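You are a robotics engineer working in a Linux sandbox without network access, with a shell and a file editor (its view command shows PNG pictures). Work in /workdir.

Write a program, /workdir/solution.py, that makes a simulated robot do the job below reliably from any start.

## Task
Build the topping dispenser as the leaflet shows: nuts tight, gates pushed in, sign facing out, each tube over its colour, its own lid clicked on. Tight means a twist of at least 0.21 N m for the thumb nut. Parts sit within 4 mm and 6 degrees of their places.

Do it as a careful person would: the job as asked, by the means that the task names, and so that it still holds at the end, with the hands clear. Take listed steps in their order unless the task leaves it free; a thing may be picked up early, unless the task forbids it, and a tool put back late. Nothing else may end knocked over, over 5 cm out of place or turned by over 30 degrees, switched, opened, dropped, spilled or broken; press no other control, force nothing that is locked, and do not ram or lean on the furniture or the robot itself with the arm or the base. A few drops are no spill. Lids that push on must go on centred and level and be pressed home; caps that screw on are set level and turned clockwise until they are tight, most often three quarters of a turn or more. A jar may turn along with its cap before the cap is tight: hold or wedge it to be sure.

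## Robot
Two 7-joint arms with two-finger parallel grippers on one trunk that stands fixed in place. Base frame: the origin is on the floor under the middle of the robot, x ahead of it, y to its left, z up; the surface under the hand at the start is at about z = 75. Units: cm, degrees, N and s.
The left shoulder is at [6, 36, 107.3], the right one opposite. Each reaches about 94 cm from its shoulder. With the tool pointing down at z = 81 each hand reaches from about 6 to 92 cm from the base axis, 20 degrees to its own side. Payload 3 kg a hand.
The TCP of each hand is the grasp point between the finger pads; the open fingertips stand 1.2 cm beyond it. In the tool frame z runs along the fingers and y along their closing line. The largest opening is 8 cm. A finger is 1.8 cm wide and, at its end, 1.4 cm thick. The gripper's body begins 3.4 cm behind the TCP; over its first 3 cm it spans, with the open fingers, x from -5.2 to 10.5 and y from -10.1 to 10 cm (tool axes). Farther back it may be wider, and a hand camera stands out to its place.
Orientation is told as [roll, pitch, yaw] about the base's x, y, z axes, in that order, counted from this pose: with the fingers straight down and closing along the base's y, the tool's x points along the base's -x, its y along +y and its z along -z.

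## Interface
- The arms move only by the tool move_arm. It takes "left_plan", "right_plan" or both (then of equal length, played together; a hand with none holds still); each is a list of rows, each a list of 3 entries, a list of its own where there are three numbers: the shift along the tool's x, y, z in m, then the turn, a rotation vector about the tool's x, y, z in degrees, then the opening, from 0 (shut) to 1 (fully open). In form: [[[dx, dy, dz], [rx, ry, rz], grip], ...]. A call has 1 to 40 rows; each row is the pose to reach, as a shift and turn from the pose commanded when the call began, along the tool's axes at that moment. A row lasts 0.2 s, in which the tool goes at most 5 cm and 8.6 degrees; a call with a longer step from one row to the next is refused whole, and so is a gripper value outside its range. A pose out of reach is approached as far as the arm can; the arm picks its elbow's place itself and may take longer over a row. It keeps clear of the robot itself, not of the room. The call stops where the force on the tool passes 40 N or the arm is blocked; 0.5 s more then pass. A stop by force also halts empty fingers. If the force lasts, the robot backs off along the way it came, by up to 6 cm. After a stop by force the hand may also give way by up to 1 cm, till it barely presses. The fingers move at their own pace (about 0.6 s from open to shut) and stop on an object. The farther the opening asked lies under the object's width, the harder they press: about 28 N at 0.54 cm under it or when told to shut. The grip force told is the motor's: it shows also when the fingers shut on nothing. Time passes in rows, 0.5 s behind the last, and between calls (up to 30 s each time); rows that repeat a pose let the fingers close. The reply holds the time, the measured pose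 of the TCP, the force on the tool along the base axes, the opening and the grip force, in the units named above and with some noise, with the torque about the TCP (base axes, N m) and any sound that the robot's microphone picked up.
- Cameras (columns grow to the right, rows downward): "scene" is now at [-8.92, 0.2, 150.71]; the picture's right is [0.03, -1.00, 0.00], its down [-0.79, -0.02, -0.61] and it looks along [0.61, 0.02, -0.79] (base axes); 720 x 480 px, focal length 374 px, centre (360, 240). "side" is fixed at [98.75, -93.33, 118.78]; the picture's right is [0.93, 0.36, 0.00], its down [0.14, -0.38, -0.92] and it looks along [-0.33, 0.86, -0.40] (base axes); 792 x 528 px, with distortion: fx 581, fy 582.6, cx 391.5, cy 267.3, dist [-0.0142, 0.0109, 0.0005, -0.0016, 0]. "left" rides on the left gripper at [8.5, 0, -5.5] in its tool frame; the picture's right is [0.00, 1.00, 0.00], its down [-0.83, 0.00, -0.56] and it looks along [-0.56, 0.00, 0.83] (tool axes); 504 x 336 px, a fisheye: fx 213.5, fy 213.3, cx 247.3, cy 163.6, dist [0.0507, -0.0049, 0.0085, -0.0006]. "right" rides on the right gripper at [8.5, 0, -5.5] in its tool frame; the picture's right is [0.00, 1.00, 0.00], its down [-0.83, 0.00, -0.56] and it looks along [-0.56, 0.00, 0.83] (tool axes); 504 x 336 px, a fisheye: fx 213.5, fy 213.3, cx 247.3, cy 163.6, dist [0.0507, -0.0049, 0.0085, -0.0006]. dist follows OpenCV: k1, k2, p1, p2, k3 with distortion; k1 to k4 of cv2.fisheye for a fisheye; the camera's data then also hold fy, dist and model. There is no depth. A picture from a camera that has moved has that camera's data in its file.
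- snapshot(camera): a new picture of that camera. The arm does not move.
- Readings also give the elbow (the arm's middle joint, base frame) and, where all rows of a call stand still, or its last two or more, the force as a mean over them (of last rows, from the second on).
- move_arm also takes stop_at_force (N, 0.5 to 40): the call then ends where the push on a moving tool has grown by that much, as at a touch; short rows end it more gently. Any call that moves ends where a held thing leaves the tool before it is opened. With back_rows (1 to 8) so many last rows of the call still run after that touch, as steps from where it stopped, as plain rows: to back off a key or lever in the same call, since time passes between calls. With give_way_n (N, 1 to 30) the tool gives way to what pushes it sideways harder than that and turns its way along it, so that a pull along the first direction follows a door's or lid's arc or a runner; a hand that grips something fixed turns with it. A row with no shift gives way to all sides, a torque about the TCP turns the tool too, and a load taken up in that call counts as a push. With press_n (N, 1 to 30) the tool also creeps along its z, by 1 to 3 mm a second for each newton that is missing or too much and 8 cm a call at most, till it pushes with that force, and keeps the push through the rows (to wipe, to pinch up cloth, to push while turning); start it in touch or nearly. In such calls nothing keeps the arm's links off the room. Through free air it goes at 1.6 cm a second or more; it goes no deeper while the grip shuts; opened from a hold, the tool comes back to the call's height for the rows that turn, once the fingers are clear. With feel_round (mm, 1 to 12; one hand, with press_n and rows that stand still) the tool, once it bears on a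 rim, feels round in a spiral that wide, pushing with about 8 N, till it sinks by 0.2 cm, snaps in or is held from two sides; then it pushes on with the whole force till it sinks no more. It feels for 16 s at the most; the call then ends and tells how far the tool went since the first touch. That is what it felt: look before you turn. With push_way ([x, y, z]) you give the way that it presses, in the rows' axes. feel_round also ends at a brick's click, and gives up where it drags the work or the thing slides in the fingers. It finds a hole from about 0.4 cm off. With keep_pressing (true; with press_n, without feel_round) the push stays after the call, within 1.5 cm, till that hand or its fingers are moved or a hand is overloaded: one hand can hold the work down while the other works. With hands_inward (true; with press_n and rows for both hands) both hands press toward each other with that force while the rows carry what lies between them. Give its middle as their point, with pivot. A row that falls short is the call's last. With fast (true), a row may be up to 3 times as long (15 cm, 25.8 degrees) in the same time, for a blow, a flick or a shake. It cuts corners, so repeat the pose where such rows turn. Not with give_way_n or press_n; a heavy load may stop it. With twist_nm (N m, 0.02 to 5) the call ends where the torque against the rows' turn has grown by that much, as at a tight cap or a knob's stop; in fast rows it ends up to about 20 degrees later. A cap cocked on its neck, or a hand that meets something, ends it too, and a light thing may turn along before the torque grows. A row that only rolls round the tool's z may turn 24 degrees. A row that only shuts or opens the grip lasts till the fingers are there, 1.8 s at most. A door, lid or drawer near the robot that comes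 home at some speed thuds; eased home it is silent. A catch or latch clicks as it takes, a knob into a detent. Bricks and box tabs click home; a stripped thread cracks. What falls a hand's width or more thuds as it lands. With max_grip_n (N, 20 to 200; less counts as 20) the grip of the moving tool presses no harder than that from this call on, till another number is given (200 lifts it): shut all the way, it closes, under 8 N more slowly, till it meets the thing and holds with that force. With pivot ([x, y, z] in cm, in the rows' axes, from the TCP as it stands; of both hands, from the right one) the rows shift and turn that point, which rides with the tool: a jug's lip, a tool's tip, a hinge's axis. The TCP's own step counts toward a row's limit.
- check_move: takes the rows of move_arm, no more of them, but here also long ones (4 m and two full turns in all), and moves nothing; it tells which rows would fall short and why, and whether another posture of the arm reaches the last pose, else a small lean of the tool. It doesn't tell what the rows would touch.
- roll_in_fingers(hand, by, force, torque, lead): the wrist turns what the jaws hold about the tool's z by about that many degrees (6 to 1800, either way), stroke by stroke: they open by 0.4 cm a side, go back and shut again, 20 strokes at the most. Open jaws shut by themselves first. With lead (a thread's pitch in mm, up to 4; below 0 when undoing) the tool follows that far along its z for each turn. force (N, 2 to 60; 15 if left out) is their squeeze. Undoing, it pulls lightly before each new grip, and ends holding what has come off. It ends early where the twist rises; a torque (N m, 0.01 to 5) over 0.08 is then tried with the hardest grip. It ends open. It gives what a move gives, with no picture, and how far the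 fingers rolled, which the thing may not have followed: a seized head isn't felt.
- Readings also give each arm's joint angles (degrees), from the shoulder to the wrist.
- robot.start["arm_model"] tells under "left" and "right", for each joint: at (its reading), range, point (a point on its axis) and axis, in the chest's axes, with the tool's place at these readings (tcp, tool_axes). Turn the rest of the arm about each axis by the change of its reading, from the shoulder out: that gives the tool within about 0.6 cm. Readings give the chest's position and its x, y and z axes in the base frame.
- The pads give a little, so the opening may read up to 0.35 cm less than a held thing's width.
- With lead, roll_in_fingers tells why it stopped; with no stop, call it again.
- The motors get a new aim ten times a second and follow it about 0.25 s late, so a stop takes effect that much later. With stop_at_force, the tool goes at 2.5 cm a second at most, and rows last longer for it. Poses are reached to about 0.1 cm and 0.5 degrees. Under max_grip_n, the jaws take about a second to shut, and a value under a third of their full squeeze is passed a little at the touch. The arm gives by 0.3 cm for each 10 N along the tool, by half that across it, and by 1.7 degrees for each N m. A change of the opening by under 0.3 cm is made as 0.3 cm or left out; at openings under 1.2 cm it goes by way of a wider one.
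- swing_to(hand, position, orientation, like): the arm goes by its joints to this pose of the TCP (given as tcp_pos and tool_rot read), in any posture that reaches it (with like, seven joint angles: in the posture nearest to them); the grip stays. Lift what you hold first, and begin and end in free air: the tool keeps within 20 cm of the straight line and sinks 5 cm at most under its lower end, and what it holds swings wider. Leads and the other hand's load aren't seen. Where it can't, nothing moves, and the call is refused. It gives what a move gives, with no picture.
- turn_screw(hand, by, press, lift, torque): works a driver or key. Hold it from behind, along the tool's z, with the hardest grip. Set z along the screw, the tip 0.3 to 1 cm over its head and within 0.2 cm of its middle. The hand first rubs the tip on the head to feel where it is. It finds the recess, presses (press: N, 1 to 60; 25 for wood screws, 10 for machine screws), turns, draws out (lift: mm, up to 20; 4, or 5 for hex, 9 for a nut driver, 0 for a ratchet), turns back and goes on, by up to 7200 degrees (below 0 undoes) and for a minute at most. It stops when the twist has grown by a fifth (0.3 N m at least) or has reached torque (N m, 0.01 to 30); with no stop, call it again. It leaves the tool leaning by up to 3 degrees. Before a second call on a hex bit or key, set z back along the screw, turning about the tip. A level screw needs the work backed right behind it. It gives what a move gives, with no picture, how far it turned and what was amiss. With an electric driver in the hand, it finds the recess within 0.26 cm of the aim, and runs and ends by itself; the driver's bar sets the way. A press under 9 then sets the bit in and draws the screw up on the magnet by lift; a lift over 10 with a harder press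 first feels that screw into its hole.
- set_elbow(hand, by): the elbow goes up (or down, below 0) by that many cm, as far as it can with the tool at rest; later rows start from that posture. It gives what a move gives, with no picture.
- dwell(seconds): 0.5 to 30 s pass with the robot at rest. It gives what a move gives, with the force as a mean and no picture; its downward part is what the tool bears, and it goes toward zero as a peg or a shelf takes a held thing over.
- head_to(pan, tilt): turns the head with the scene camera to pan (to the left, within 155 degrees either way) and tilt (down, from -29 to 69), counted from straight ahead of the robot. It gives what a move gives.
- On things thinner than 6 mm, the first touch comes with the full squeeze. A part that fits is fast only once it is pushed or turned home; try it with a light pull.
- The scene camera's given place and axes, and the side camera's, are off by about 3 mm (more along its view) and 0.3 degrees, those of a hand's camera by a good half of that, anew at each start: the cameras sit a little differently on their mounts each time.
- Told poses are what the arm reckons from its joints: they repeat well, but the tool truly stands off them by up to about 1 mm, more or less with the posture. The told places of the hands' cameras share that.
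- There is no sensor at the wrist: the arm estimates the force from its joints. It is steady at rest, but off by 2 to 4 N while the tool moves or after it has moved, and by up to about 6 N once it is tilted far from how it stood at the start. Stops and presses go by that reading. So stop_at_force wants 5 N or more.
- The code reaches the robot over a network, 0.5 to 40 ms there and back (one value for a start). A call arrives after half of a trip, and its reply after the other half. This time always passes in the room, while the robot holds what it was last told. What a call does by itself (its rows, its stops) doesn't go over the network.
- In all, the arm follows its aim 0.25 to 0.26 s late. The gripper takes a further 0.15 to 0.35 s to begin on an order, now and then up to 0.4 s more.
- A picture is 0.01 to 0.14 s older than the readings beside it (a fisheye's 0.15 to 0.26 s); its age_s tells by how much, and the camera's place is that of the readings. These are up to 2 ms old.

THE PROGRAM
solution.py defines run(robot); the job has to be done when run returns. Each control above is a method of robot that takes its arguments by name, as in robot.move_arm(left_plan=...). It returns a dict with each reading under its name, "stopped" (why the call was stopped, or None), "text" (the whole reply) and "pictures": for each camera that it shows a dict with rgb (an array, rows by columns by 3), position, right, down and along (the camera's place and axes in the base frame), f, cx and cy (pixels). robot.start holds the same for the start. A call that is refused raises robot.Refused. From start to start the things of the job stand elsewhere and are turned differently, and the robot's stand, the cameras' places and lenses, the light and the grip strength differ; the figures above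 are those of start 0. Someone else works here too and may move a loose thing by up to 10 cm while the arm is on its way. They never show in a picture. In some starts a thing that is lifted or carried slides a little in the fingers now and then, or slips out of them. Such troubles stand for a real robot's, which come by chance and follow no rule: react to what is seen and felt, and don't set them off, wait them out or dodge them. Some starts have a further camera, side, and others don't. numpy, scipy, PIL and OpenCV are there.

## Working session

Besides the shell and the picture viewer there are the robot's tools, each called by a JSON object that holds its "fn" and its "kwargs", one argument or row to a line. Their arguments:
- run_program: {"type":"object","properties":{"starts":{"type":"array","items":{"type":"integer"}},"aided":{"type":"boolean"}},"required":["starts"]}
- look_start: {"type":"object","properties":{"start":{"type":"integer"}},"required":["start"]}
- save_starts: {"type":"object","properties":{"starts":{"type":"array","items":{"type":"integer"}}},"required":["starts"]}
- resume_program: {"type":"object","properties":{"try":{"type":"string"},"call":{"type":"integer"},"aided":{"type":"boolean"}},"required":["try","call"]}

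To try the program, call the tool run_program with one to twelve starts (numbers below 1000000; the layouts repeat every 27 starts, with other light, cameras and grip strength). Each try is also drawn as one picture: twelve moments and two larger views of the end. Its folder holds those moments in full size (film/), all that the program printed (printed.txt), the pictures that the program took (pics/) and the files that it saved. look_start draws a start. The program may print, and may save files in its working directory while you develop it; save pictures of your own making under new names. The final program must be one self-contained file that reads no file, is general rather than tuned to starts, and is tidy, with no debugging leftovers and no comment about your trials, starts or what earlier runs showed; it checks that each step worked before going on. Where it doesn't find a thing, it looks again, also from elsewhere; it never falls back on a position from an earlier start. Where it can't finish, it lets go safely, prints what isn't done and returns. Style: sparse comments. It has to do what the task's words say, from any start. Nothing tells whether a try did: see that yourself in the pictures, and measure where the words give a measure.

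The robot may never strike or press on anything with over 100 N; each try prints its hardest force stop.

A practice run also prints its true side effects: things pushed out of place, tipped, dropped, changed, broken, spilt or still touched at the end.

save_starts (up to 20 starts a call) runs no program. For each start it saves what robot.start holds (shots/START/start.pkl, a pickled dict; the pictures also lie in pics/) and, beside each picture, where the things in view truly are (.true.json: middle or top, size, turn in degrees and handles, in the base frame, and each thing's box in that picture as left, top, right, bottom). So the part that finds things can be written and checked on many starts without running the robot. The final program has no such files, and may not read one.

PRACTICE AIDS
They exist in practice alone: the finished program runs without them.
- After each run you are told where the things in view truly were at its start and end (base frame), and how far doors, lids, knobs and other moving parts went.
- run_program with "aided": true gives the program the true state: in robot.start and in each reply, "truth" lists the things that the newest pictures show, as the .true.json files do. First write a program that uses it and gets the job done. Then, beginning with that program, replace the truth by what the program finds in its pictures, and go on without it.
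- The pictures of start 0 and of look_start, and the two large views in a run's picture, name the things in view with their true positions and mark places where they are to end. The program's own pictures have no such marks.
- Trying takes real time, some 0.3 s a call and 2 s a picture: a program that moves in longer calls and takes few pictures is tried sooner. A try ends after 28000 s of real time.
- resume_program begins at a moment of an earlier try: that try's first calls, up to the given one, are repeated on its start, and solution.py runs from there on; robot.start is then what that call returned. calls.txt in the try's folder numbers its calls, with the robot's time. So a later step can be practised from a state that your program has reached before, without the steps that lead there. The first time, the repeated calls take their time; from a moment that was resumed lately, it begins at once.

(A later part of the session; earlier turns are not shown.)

```bash
cd /workdir && cat src/50_arm.py
```

```text
# ---------------------------------------------------------------- arms

FINGERS_DOWN = np.diag([-1.0, 1.0, -1.0, 1.0])
UPPER_ARM, FOREARM, FOREARM_KINK = 32.66, 39.28, np.radians(12.1)
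WRIST_OFFSET, FLANGE_TO_TCP = 8.8, 21.0
JOINT_MARGINS = (8, 8, 8, 2, 8, 8, 6)
FULLY_OPEN = 8.0


def pointing_down(position, yaw=0.0, pitch=0.0, roll=0.0):
    return shift(*position) @ turn(z=yaw) @ turn(y=pitch) @ turn(x=roll) @ FINGERS_DOWN


def lean_of(tool):
    return 180 - tilt_of(tool)


def balls(points, radius):
    return np.column_stack([points, np.full(len(points), radius)])


@lru_cache(maxsize=None)
def hand_balls(gap):
    """The hand and the last link as balls (x, y, z, radius) in the tool frame."""
    body = [Box(span(2.2), span(10), (-5, -3.5)), Box(span(2.9), span(10), (-10.5, -5.5)),
            Box((-5.1, -3), span(1.5), (-7.7, -4.1)), Box((7.5, 10.4), span(1.4), (-8, -4.7)),
            Box((3, 8), span(1), (-10, -7.5))]
    parts = [balls(solid.skin(1.0), 0.3) for solid in body]
    for side in SIDES:
        for thickness, z in ((1.4, (-0.9, 1.2)), (1.9, (-1.9, -1.3)), (2.5, (-3.4, -2.2))):
            parts.append(balls(Box(span(0.9), (side * gap / 2, side * (gap / 2 + thickness)), z).skin(0.5), 0))
    parts += [balls([(0, 0, z) for z in (-13, -17, -21, -25)], 5), balls(circle(0, 0, -12.3, 7, 2)[:, :3], 2.2)]
    return np.vstack(parts)


def over_table(own):
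    return (own[:, 2] - own[:, 3]).min() - TABLE_Z


class Hand:
    """One arm: its readings, what it holds and where it can go."""

    def __init__(self, rig, name):
        self.rig, self.name = rig, name
        self.side = 1 if name == "left" else -1
        self.shoulder = np.array(rig.reply["chest position"]) + (6, 36 * self.side, 0)
        self.rest = pointing_down((46, 37 * self.side, 112))
        self.opening = FULLY_OPEN
        picture, told = rig.reply["pictures"][name], np.eye(4)
        told[:3] = np.column_stack([picture[key] for key in ("right", "down", "along", "position")])
        self.mount = inverse(self.pose) @ told
        self.grey = self.load = self.hold = self.play = None
        self.model = {key: np.array(value, float) for key, value in rig.robot.start["arm_model"][name].items()}

    def reading(self, key):
        return np.array(self.rig.reply[f"{self.name}_{key}"], float)

    @property
    def pose(self):
        roll, pitch, yaw = self.reading("tool_rot")
        return pointing_down(self.reading("tcp_pos"), yaw, pitch, roll)

    @property
    def gap(self):
        return float(self.reading("finger_gap"))

    def posture(self, pose):
        """The joint angles with the elbow up, the slack to their limits, the elbow and the wrist."""
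        along = pose[:3, 2]
        flange = pose[:3, 3] - FLANGE_TO_TCP * along
        crank = unit((flange - self.shoulder) * (1, 1, 0))
        for _ in range(3):
            offset = flange - WRIST_OFFSET * crank - self.shoulder
            reach, out = np.linalg.norm(offset), unit(offset * (1, 1, 0))
            corner = np.arccos(np.clip((FOREARM ** 2 + reach ** 2 - UPPER_ARM ** 2) / (2 * FOREARM * reach), -1, 1))
            dip = corner - np.arcsin(offset[2] / reach)
            bend = np.arctan2(-along[2], along @ out) - dip - FOREARM_KINK
            slope = dip + FOREARM_KINK + min(bend - 0.2, 0)
            forearm = np.cos(slope) * out - np.sin(slope) * UP
            crank = unit(forearm - along * (forearm @ along))
        wrist = self.shoulder + offset
        elbow = wrist + FOREARM * (np.sin(dip) * UP - np.cos(dip) * out)
        left = np.array([-out[1], out[0], 0])
        lift = np.degrees(np.arctan2((elbow - self.shoulder) @ out, elbow[2] - self.shoulder[2])) - 14.6
        twist = np.degrees(np.arctan2(along @ left, -along @ (np.sin(slope) * out + np.cos(slope) * UP)))
        roll = np.degrees(np.arctan2(-crank @ pose[:3, 1], -crank @ pose[:3, 0]))
        joints = [-self.side * np.degrees(np.arctan2(out[1], out[0])), lift, 0, 90 + np.degrees(slope) - lift,
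                  -self.side * twist, np.degrees(np.arccos(forearm @ along)), wrapped(self.side * roll + 45) - 45]
        slack = min(71.7 - reach, reach - 23.5, (np.degrees(bend) - 10) / 3, (80 - abs(twist)) / 5,
                    (140 - joints[5]) / 3, (154 - abs(joints[6] + 45)) / 4)
        return joints, slack, elbow, wrist

    def slack(self, pose):
        return self.posture(pose)[1]

    def chain(self, joints):
        """The tool's pose, and a point and the axis of each joint."""
        frame, points, axes = shift(*self.rig.reply["chest position"]), [], []
        for point, axis, angle in zip(self.model["point"], self.model["axis"], joints - self.model["at"]):
            points.append(apply(frame, point))
            axes.append(frame[:3, :3] @ axis)
            frame = frame @ shift(*point) @ turn(*axis * angle) @ shift(*-point)
        tool = shift(*self.model["tcp"])
        tool[:3, :3] = self.model["tool_axes"].T
        return frame @ tool, np.array(points), np.array(axes)

    def follow(self, path):
        """The elbow and wrist along a path as the robot's least joint motion leads them, or None near a limit.

        At a joint's limit the robot would throw its elbow aside.
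        """
        joints, arms = self.reading("joint angles"), []
        if max(apart(self.pose, path[0])) > 10:
            joints = np.array(self.posture(path[0])[0])
        for pose in path:
            for _ in range(2 if arms else 6):
                tool, points, axes = self.chain(joints)
                jacobian = np.vstack([np.radians(np.cross(axes, tool[:3, 3] - points)).T, axes.T])
                joints = joints + jacobian.T @ np.linalg.solve(jacobian @ jacobian.T + 1e-4 * np.eye(6),
                                                               difference(tool, pose))
            low, high = self.model["range"].T
            if (np.minimum(joints - low, high - joints) < JOINT_MARGINS).any():
                return None
            arms.append((points[3], points[4]))
        return arms

    def balls(self, pose, gap, arm=None):
        elbow, wrist = arm or self.posture(pose)[2:]
        inward = self.side * unit(np.cross(wrist - self.shoulder, elbow - self.shoulder))
        line = np.linspace(wrist, elbow, 9)
        hand = hand_balls(round(gap, 1)).copy()
        hand[:, :3] = apply(pose, hand[:, :3])
        return np.vstack([hand, balls(line, 6.8), balls(line[:5] + 7.5 * inward, 5.8)])


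class Rig:
    """The robot: its plain moves, its pictures and its ways round the things on the bench."""

    def __init__(self, robot):
        self.robot, self.reply = robot, dict(robot.start)
        self.hands = [Hand(self, "left"), Hand(self, "right")]
        self.bench = None

    def other(self, hand):
        return self.hands[hand is self.hands[0]]

    def call(self, control, **arguments):
        try:
            reply = getattr(self.robot, control)(**arguments)
        except self.robot.Refused as refusal:
            raise Trouble(f"{control} was refused: {refusal}") from None
        self.reply.update(reply)
        for hand in self.hands:
            if hand.load:
                self.bench.relocate(hand.load, hand.pose @ hand.hold)
        return reply

    def plans(self, paths):
        length, plans = max(map(len, paths.values())), {}
        for hand, path in paths.items():
            back = inverse(hand.pose)
            steps = [back @ path[min(k, len(path) - 1)] for k in range(length)]
            plans[f"{hand.name}_plan"] = [[(step[:3, 3] / 100).tolist(), rotvec(step).tolist(),
                                           float(np.clip(hand.opening / FULLY_OPEN, 0, 1))] for step in steps]
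        return plans

    def play(self, paths, **options):
        """Runs the hands along their paths. Tells whether a touch that was asked for has ended the move."""
        if not all(hand.follow(path) for hand, path in paths.items()):
            raise Trouble("a move would bring a joint to its limit")
        for first in range(0, max(map(len, paths.values())), 40):
            part = {hand: path[first:first + 40] or [hand.pose] for hand, path in paths.items()}
            reply = self.call("move_arm", **self.plans(part), **options)
            stopped = reply["stopped"]
            if "out of reach" in reply["text"]:
                raise Trouble("a pose was out of reach")
            if stopped and (not options or "left the tool" in stopped):
                raise Trouble(f"a move was stopped: {stopped}")
            if stopped:
                return True
        return False

    def move(self, hand, goal, step=2.5, **options):
        return self.play({hand: between(hand.pose, goal, step, 7)}, **options)

    def settle_at(self, hand, goal):
        """Moves to a pose and corrects what the arm falls short of it."""
        for _ in range(3):
            self.move(hand, goal)
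            distance, angle = apart(hand.pose, goal)
            if distance < 0.04 and angle < 0.2:
                break

    def set_jaws(self, hand, opening):
        hand.opening = min(opening, FULLY_OPEN)
        self.play({hand: [hand.pose] * 3})

    def look(self, hand):
        picture = self.call("snapshot", camera=hand.name)["pictures"][hand.name]
        view = View(picture, hand.pose, hand.mount, hand.gap, hand.grey)
        view.carried = [(hand.load.kind.shape, hand.load.pose)] if hand.load else []
        return view

    def rooms(self, own, things):
        """The distances of some balls, up to 3 cm, from each thing. Those of the fingers count threefold."""
        rooms = np.full(len(things), 3.0)
        for k, thing in enumerate(things):
            offsets = own[:, :3] - thing.centre
            near = own[np.einsum("ij,ij->i", offsets, offsets) < (thing.kind.shape.radius + own[:, 3] + 3) ** 2]
            if len(near):
                rooms[k] = ((thing.distance(near[:, :3]) - near[:, 3]) * np.where(near[:, 3], 1, 3)).min(initial=3)
        return rooms

    def arms_apart(self, poses):
        first, second = [np.vstack([own[:-40:20] + (0, 0, 0, 1.5), own[-40:]])
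                         for own in (hand.balls(poses.get(hand, hand.pose), FULLY_OPEN) for hand in self.hands)]
        return (np.linalg.norm(first[:, None, :3] - second[:, :3], axis=2) - first[:, 3:] - second[:, 3]).min()

    def route(self, team, start, goal, load=None, hold=np.eye(4)):
        """A frame's way up, across and down that keeps clear of everything, or None.

        The team tells where each tool is in that frame, and the hold where the load is.
        """
        things = [self.bench.wall, *self.bench.others(load)]
        cargo = apply(hold, thinned(load.kind.shape.skin, 300)) if load else np.zeros((0, 3))

        def room(pose, arms):
            tools = {hand: pose @ offset for hand, offset in team.items()}
            own = [hand.balls(tools[hand], max(hand.gap, hand.opening), arm) for hand, arm in zip(team, arms)]
            return min(*self.rooms(np.vstack(own + [balls(apply(pose, cargo), 0.01)]), things), self.arms_apart(tools))

        def slack(pose):
            return min(hand.slack(pose @ offset) for hand, offset in team.items())

        lowest = max(start[2, 3], goal[2, 3], TABLE_Z + 10 + np.linalg.norm(cargo, axis=1).max(initial=0).clip(2, 9))
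        least_slack, pace = min(0, slack(start) - 0.2, slack(goal) - 0.2), 1 / len(team)
        for height, detour, long_way in itertools.product(lowest + np.array([0, 5, 10, 16, 22]), (0, 1), (0, 1)):
            ends = [raised(pose, height - pose[2, 3]) for pose in (start, goal)]
            across = between(*ends, (2.8 if detour else 3.8) * pace, 7.5 * pace, long_way)
            if detour:
                middle = np.mean([hand.shoulder[:2] for hand in team], axis=0) * 0.6 + (56, 0)
                bulge = (*middle, height) - across[len(across) // 2][:3, 3]
                across += [across[-1]] * int(np.linalg.norm(bulge) * 2 - len(across))
                across = [shift(*bulge * np.sin(np.pi * k / len(across))) @ pose for k, pose in enumerate(across, 1)]
            up, down = between(start, ends[0], 3 * pace, 7), between(ends[1], goal, 2.5 * pace, 7)
            path = [start] + up + across + down
            if all(slack(pose) > least_slack for pose in path):
                arms = [hand.follow([pose @ offset for pose in path]) for hand, offset in team.items()]
                if all(arms):
                    states = list(zip(path, zip(*arms)))
                    first, top, over, last = [room(*states[k]) for k in (0, len(up), -len(down) - 1, -1)]
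                    needs = ([min(0.5, first)] * len(up) + [min(1.5, top, over)] * len(across)
                             + [min(0.5, last)] * len(down))
                    if all(room(*state) > need - 0.3 for state, need in zip(states[1:], needs)):
                        return path[1:]
        return None

    def travel(self, hand, goal):
        if abs(hand.reading("joint angles")[2]) > 15:
            self.call("set_elbow", hand=hand.name, by=15)
        path = self.route({hand: np.eye(4)}, hand.pose, goal, hand.load, hand.hold)
        if path is None:
            raise Trouble(f"the {hand.name} hand has no free way")
        self.play({hand: path + [goal]})

    def park(self, hand):
        if max(apart(hand.pose, hand.rest)) > 3:
            self.travel(hand, hand.rest)
        upright = [float(angle) for angle in hand.posture(hand.rest)[0]]
        if np.abs(hand.reading("joint angles") - upright).max() > 25:
            self.call("swing_to", hand=hand.name, position=hand.rest[:3, 3].tolist(), orientation=[0, 0, 0],
                      like=upright)

    def make_ready(self, hand):
        """Gets the other arm out of the way, and straightens this one if its elbow has wandered."""
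        self.park(self.other(hand))
        if abs(hand.reading("joint angles")[2]) > 45:
            self.park(hand)
```

```bash
cd /workdir && cat src/60_plan.py
```

```text
# ---------------------------------------------------------------- planning

PITCHES = [0] + [side * angle for angle in (10, 20, 30, 38, 45, 60, 75, 90, 120, 135, 150) for side in SIDES]
FURNITURE = (LEAFLET, EASEL_FOOT, RACK, HOLDER, SIGN)
IN_CLIPS = shift(0, CLIP_Y, BASE_TOP)
SIGN_SPAN, SIGN_LEAN = 14.3, 24
POST_GRIP_Z, POST_WIDTH, FRICTION_RADIUS = 8.9, 1.8, 13.6


@dataclass
class Seat:
    """Where a part belongs on its parent, and how deep it slides in along which of its own axes."""
    parent: Thing
    offset: np.ndarray
    depth: float
    axis: tuple = (0, 0, -1)

    def pose(self, short=0.0):
        return self.parent.pose @ self.offset @ shift(*-short * np.array(self.axis))

    @property
    def way(self):
        return self.pose()[:3, :3] @ self.axis


@dataclass
class Grasp:
    """A way to bring a part to a goal: take is the tool in the part's frame, hold the part in the tool's."""
    cost: float
    hand: Hand
    grip: Grip
    take: np.ndarray
    hold: np.ndarray
    goal: np.ndarray


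class Site:
    """A pose in which a part is taken or put, with the best tool pose there for each way of holding it."""

    def __init__(self, rig, thing, pose, most_lean=50):
        self.rig, self.part, self.most_lean = rig, Thing(thing.kind, pose), most_lean
        self.things = [rig.bench.wall, *rig.bench.others(thing)]
        self.stance = lru_cache(maxsize=None)(self.stance)

    def strain(self, hand, tool):
        if lean_of(tool) > self.most_lean + 3:
            return np.inf
        joints, slack = hand.posture(tool)[:2]
        if slack < 0.4 or (slack := min(slack, hand.slack(raised(tool, 12)))) < 0.4:
            return np.inf
        return (lean_of(tool) / 20) ** 2 + 1.5 / (slack + 0.5) + abs(joints[6]) / 400

    def crowding(self, hand, tool, gap):
        own = hand.balls(tool, gap)
        if over_table(own) < 0.1 or self.rig.rooms(own, [self.part])[0] < 0.1:
            return np.inf
        rooms = self.rig.rooms(own, self.things)
        return np.inf if rooms.min() < 0.35 else (np.maximum(2 - rooms, 0) ** 2).sum()

    def stance(self, hand, grip, yaw, pitch):
        hold = pointing_down(grip.centre, yaw, pitch)
        tools = [self.part.pose @ symmetry @ hold for symmetry in self.part.kind.symmetries]
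        best = np.inf, None
        for strain, k in sorted((self.strain(hand, tool), k) for k, tool in enumerate(tools)):
            if strain >= best[0]:
                break
            cost = strain + self.crowding(hand, tools[k], grip.width + grip.play)
            if cost < best[0]:
                best = cost, tools[k]
        return best


def post_of(stand, side):
    return apply(stand, (side * POST_X, ROW_Y, POST_GRIP_Z))


def swivelled(pose, pivot, angle):
    return shift(*pivot) @ turn(z=angle) @ shift(*-pivot) @ pose


def towed(stand, side, goal):
    """The stand's poses as one post is drawn straight to where it is in the goal."""
    way, poses = post_of(goal, side) - post_of(stand, side), [stand]
    count = int(np.linalg.norm(way)) + 1
    for _ in range(count):
        post = post_of(poses[-1], side)
        lever = (post - poses[-1][:3, 3]) * (1, 1, 0)
        spin = np.cross(lever, way / count)[2] / (FRICTION_RADIUS ** 2 + lever @ lever)
        poses.append(shift(*way / count) @ swivelled(poses[-1], post, np.degrees(spin)))
    return poses


def swung(stand, side, goal):
    """The stand's poses as one post is led round the other till the stand is turned like the goal."""
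    angle = wrapped(yaw_of(goal) - yaw_of(stand))
    return [swivelled(stand, post_of(stand, -side), part) for part in np.linspace(0, angle, int(abs(angle) / 2) + 2)]


class Planner:
    """Chooses grasps, stopovers and the stand's place. It moves nothing."""

    def __init__(self, rig):
        self.rig, self.bench = rig, rig.bench

    def site(self, thing, pose=None, most_lean=50):
        return Site(self.rig, thing, thing.pose if pose is None else pose, most_lean)

    def grasp(self, source, target):
        best = None
        for pitch, grip, hand in itertools.product(PITCHES, source.part.kind.grips, self.rig.hands):
            if abs(abs(pitch) - tilt_of(target.part.pose)) > target.most_lean + 3:
                continue
            for yaw in grip.yaws:
                bound = (best.cost if best else 1000) - grip.cost
                if ((abs(pitch) - tilt_of(target.part.pose)) / 20) ** 2 < bound:
                    first, take = source.stance(hand, grip, yaw, pitch)
                    second, put = target.stance(hand, grip, yaw, pitch) if first < bound else (np.inf, None)
                    if first + second < bound:
                        best = Grasp(first + second + grip.cost, hand, grip, inverse(source.part.pose) @ take,
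                                     inverse(put) @ target.part.pose, target.part.pose)
        return best

    def resting_places(self, thing, rest, near, reserved=(), yaw_step=30):
        kind = thing.kind
        things = [self.bench.wall, *self.bench.others(thing), *reserved]
        for point in self.bench.free_spots(thing, near, reserved):
            for yaw in range(0, max(kind.period, 1) if tilt_of(rest) < 1 else 360, yaw_step):
                pose = shift(*point) @ turn(z=yaw) @ rest
                skin = apply(pose, thinned(kind.shape.skin, 150))
                if on_table(self.bench.table, skin, 2) and self.rig.rooms(balls(skin, 0.01), things).min() > 1.5:
                    yield pose

    def stopover(self, thing, target=None, reserved=()):
        """A move to a place on the table from which the target is in reach, or at least to a less tipped pose."""
        source, kind = self.site(thing), thing.kind
        near = [thing.centre, target.part.centre if target else (55, thing.centre[1], TABLE_Z)]
        for rest in [np.eye(4)] + [kind.resting(way) for way in kind.tipped if tilt_of(way) < tilt_of(thing.pose) - 20]:
            options = []
            for pose in itertools.islice(self.resting_places(thing, rest, near, reserved), 400):
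                site = self.site(thing, pose)
                first = self.grasp(source, site)
                second = first and (self.grasp(site, target) if target and tilt_of(rest) < 1 else first)
                if second:
                    options.append((first.cost + second.cost + 0.1 * len(options), first))
                if len(options) == 6:
                    break
            if options:
                return min(options, key=lambda option: option[0])[1]
        return None

    def sign_team(self, stand):
        """The tools in the sign's frame as they press on its ends, leaning away from the bridge."""
        left_end = 1 if stand[1, 0] > 0 else -1
        return {hand: pointing_down((left_end * hand.side * SIGN_SPAN, -0.3, 2.6), 90, -SIGN_LEAN)
                for hand in self.rig.hands}

    def stand_slack(self, stand):
        """The least reach that the arms have to spare in the steps, with the stand in this pose."""
        slack = min(hand.slack(raised(stand @ IN_CLIPS @ offset, height))
                    for hand, offset in self.sign_team(stand).items() for height in (0, 24))
        for x, z in itertools.product((-POST_X, 0, POST_X), (4, 30)):
            if slack > 0:
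                tool = pointing_down(apply(stand, (x, 0, z)))
                slack = min(slack, max(hand.slack(tool) for hand in self.rig.hands) - 2)
        return slack

    def roomy(self, stand):
        tools = {hand: stand @ IN_CLIPS @ offset for hand, offset in self.sign_team(stand).items()}
        own = np.vstack([hand.balls(tool, FULLY_OPEN) for hand, tool in tools.items()])
        things = [self.bench.wall, *self.bench.every(LEAFLET, RACK)]
        return self.rig.rooms(own, things).min() > 0.5 and self.rig.arms_apart(tools) > 1.5

    def post_grip(self, poses, side):
        """A hand and its path that lead a post through the stand's poses, closing along the way."""
        posts = np.array([post_of(pose, side) for pose in poses])
        headings = [np.degrees(np.arctan2(y, x)) for x, y, _ in np.gradient(posts, axis=0)]
        things = [self.bench.wall, *self.bench.every(*FURNITURE, TUBE)]
        for pitch, hand, yaw in itertools.product((0, -15, 15, -30, 30), self.rig.hands, (-90, 90)):
            path = [pointing_down(post, heading + yaw, pitch) for post, heading in zip(posts, headings)]
            checked = path[::3] + [path[-1], raised(path[0], 8), raised(path[-1], 8)]
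            if (all(hand.slack(tool) > 0.8 for tool in checked)
                    and all(self.rig.rooms(hand.balls(tool, 4), things).min() > 0.8 for tool in checked)):
                return hand, path
        return None

    def in_the_way(self, poses):
        things = self.bench.others(self.bench.the(STAND))
        skins = [apply(thing.pose, thinned(thing.kind.shape.skin, int(12 * thing.kind.shape.radius))) for thing in things]
        points, base = np.vstack(skins), STAND.shape.solids[0]
        room = np.min([base.distance(apply(inverse(pose), points) * (1, 1, 0)) for pose in poses[::-3]], axis=0)
        owners = np.repeat(np.arange(len(things)), list(map(len, skins)))
        before = base.distance(apply(inverse(poses[0]), points) * (1, 1, 0))
        return [things[k] for k in np.unique(owners[room < np.minimum(1.5, before - 0.2)])]

    def stand_move(self):
        """The post to draw first, the goal, the poses on the way and the parts to clear, for the easiest move."""
        stand = self.bench.the(STAND).pose

        def length(goal):
            return sum(np.linalg.norm(post_of(goal, side) - post_of(stand, side)) for side in SIDES)

        goals = [shift(x, y, stand[2, 3]) @ turn(z=side * 90 + yaw) for x in np.arange(48, 77, 1.5)
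                 for y in range(-24, 25, 2) for side in SIDES for yaw in range(-30, 31, 10)]
        least, best = np.inf, None
        for goal in sorted(goals, key=length):
            if length(goal) >= least:
                break
            if self.stand_slack(goal) < 2 or not self.roomy(goal):
                continue
            for side in SIDES:
                first = towed(stand, side, goal)
                second = swung(first[-1], -side, goal)
                blocking = self.in_the_way(first + second)
                cost = length(goal) + sum(np.inf if thing.kind in FURNITURE else 5 + 2 * thing.kind.shape.radius
                                          for thing in blocking)
                if cost < least and self.post_grip(first, side) and self.post_grip(second, -side):
                    least, best = cost, (side, goal, first + second, blocking)
        return best

    def sign_in_reach(self, sign, pose):
        """Whether both hands can take the sign in this pose and bring it over the clips."""
        stand = self.bench.the(STAND).pose
        team, things = self.sign_team(stand), [self.bench.wall, *self.bench.others(*self.bench.every(SIGN, HOLDER))]
        tools = {hand: pose @ shift(x=np.sign(offset[0, 3])) @ offset for hand, offset in team.items()}
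        return (all(hand.slack(tool) > 0.8 for hand, tool in tools.items())
                and all(self.rig.rooms(hand.balls(tool, FULLY_OPEN), things).min() > 1 for hand, tool in tools.items())
                and self.rig.arms_apart(tools) > 3
                and self.rig.route(team, raised(pose, 2), raised(stand @ IN_CLIPS, 3), sign) is not None)

    def holder_move(self, holder, sign):
        """A move of the holder that brings the sign within reach of both hands."""
        source = self.site(holder, most_lean=20)
        for pose in self.resting_places(holder, np.eye(4), [holder.centre], yaw_step=15):
            if self.sign_in_reach(sign, pose @ IN_HOLDER) and (grasp := self.grasp(source, self.site(holder, pose))):
                return grasp
        return None
```

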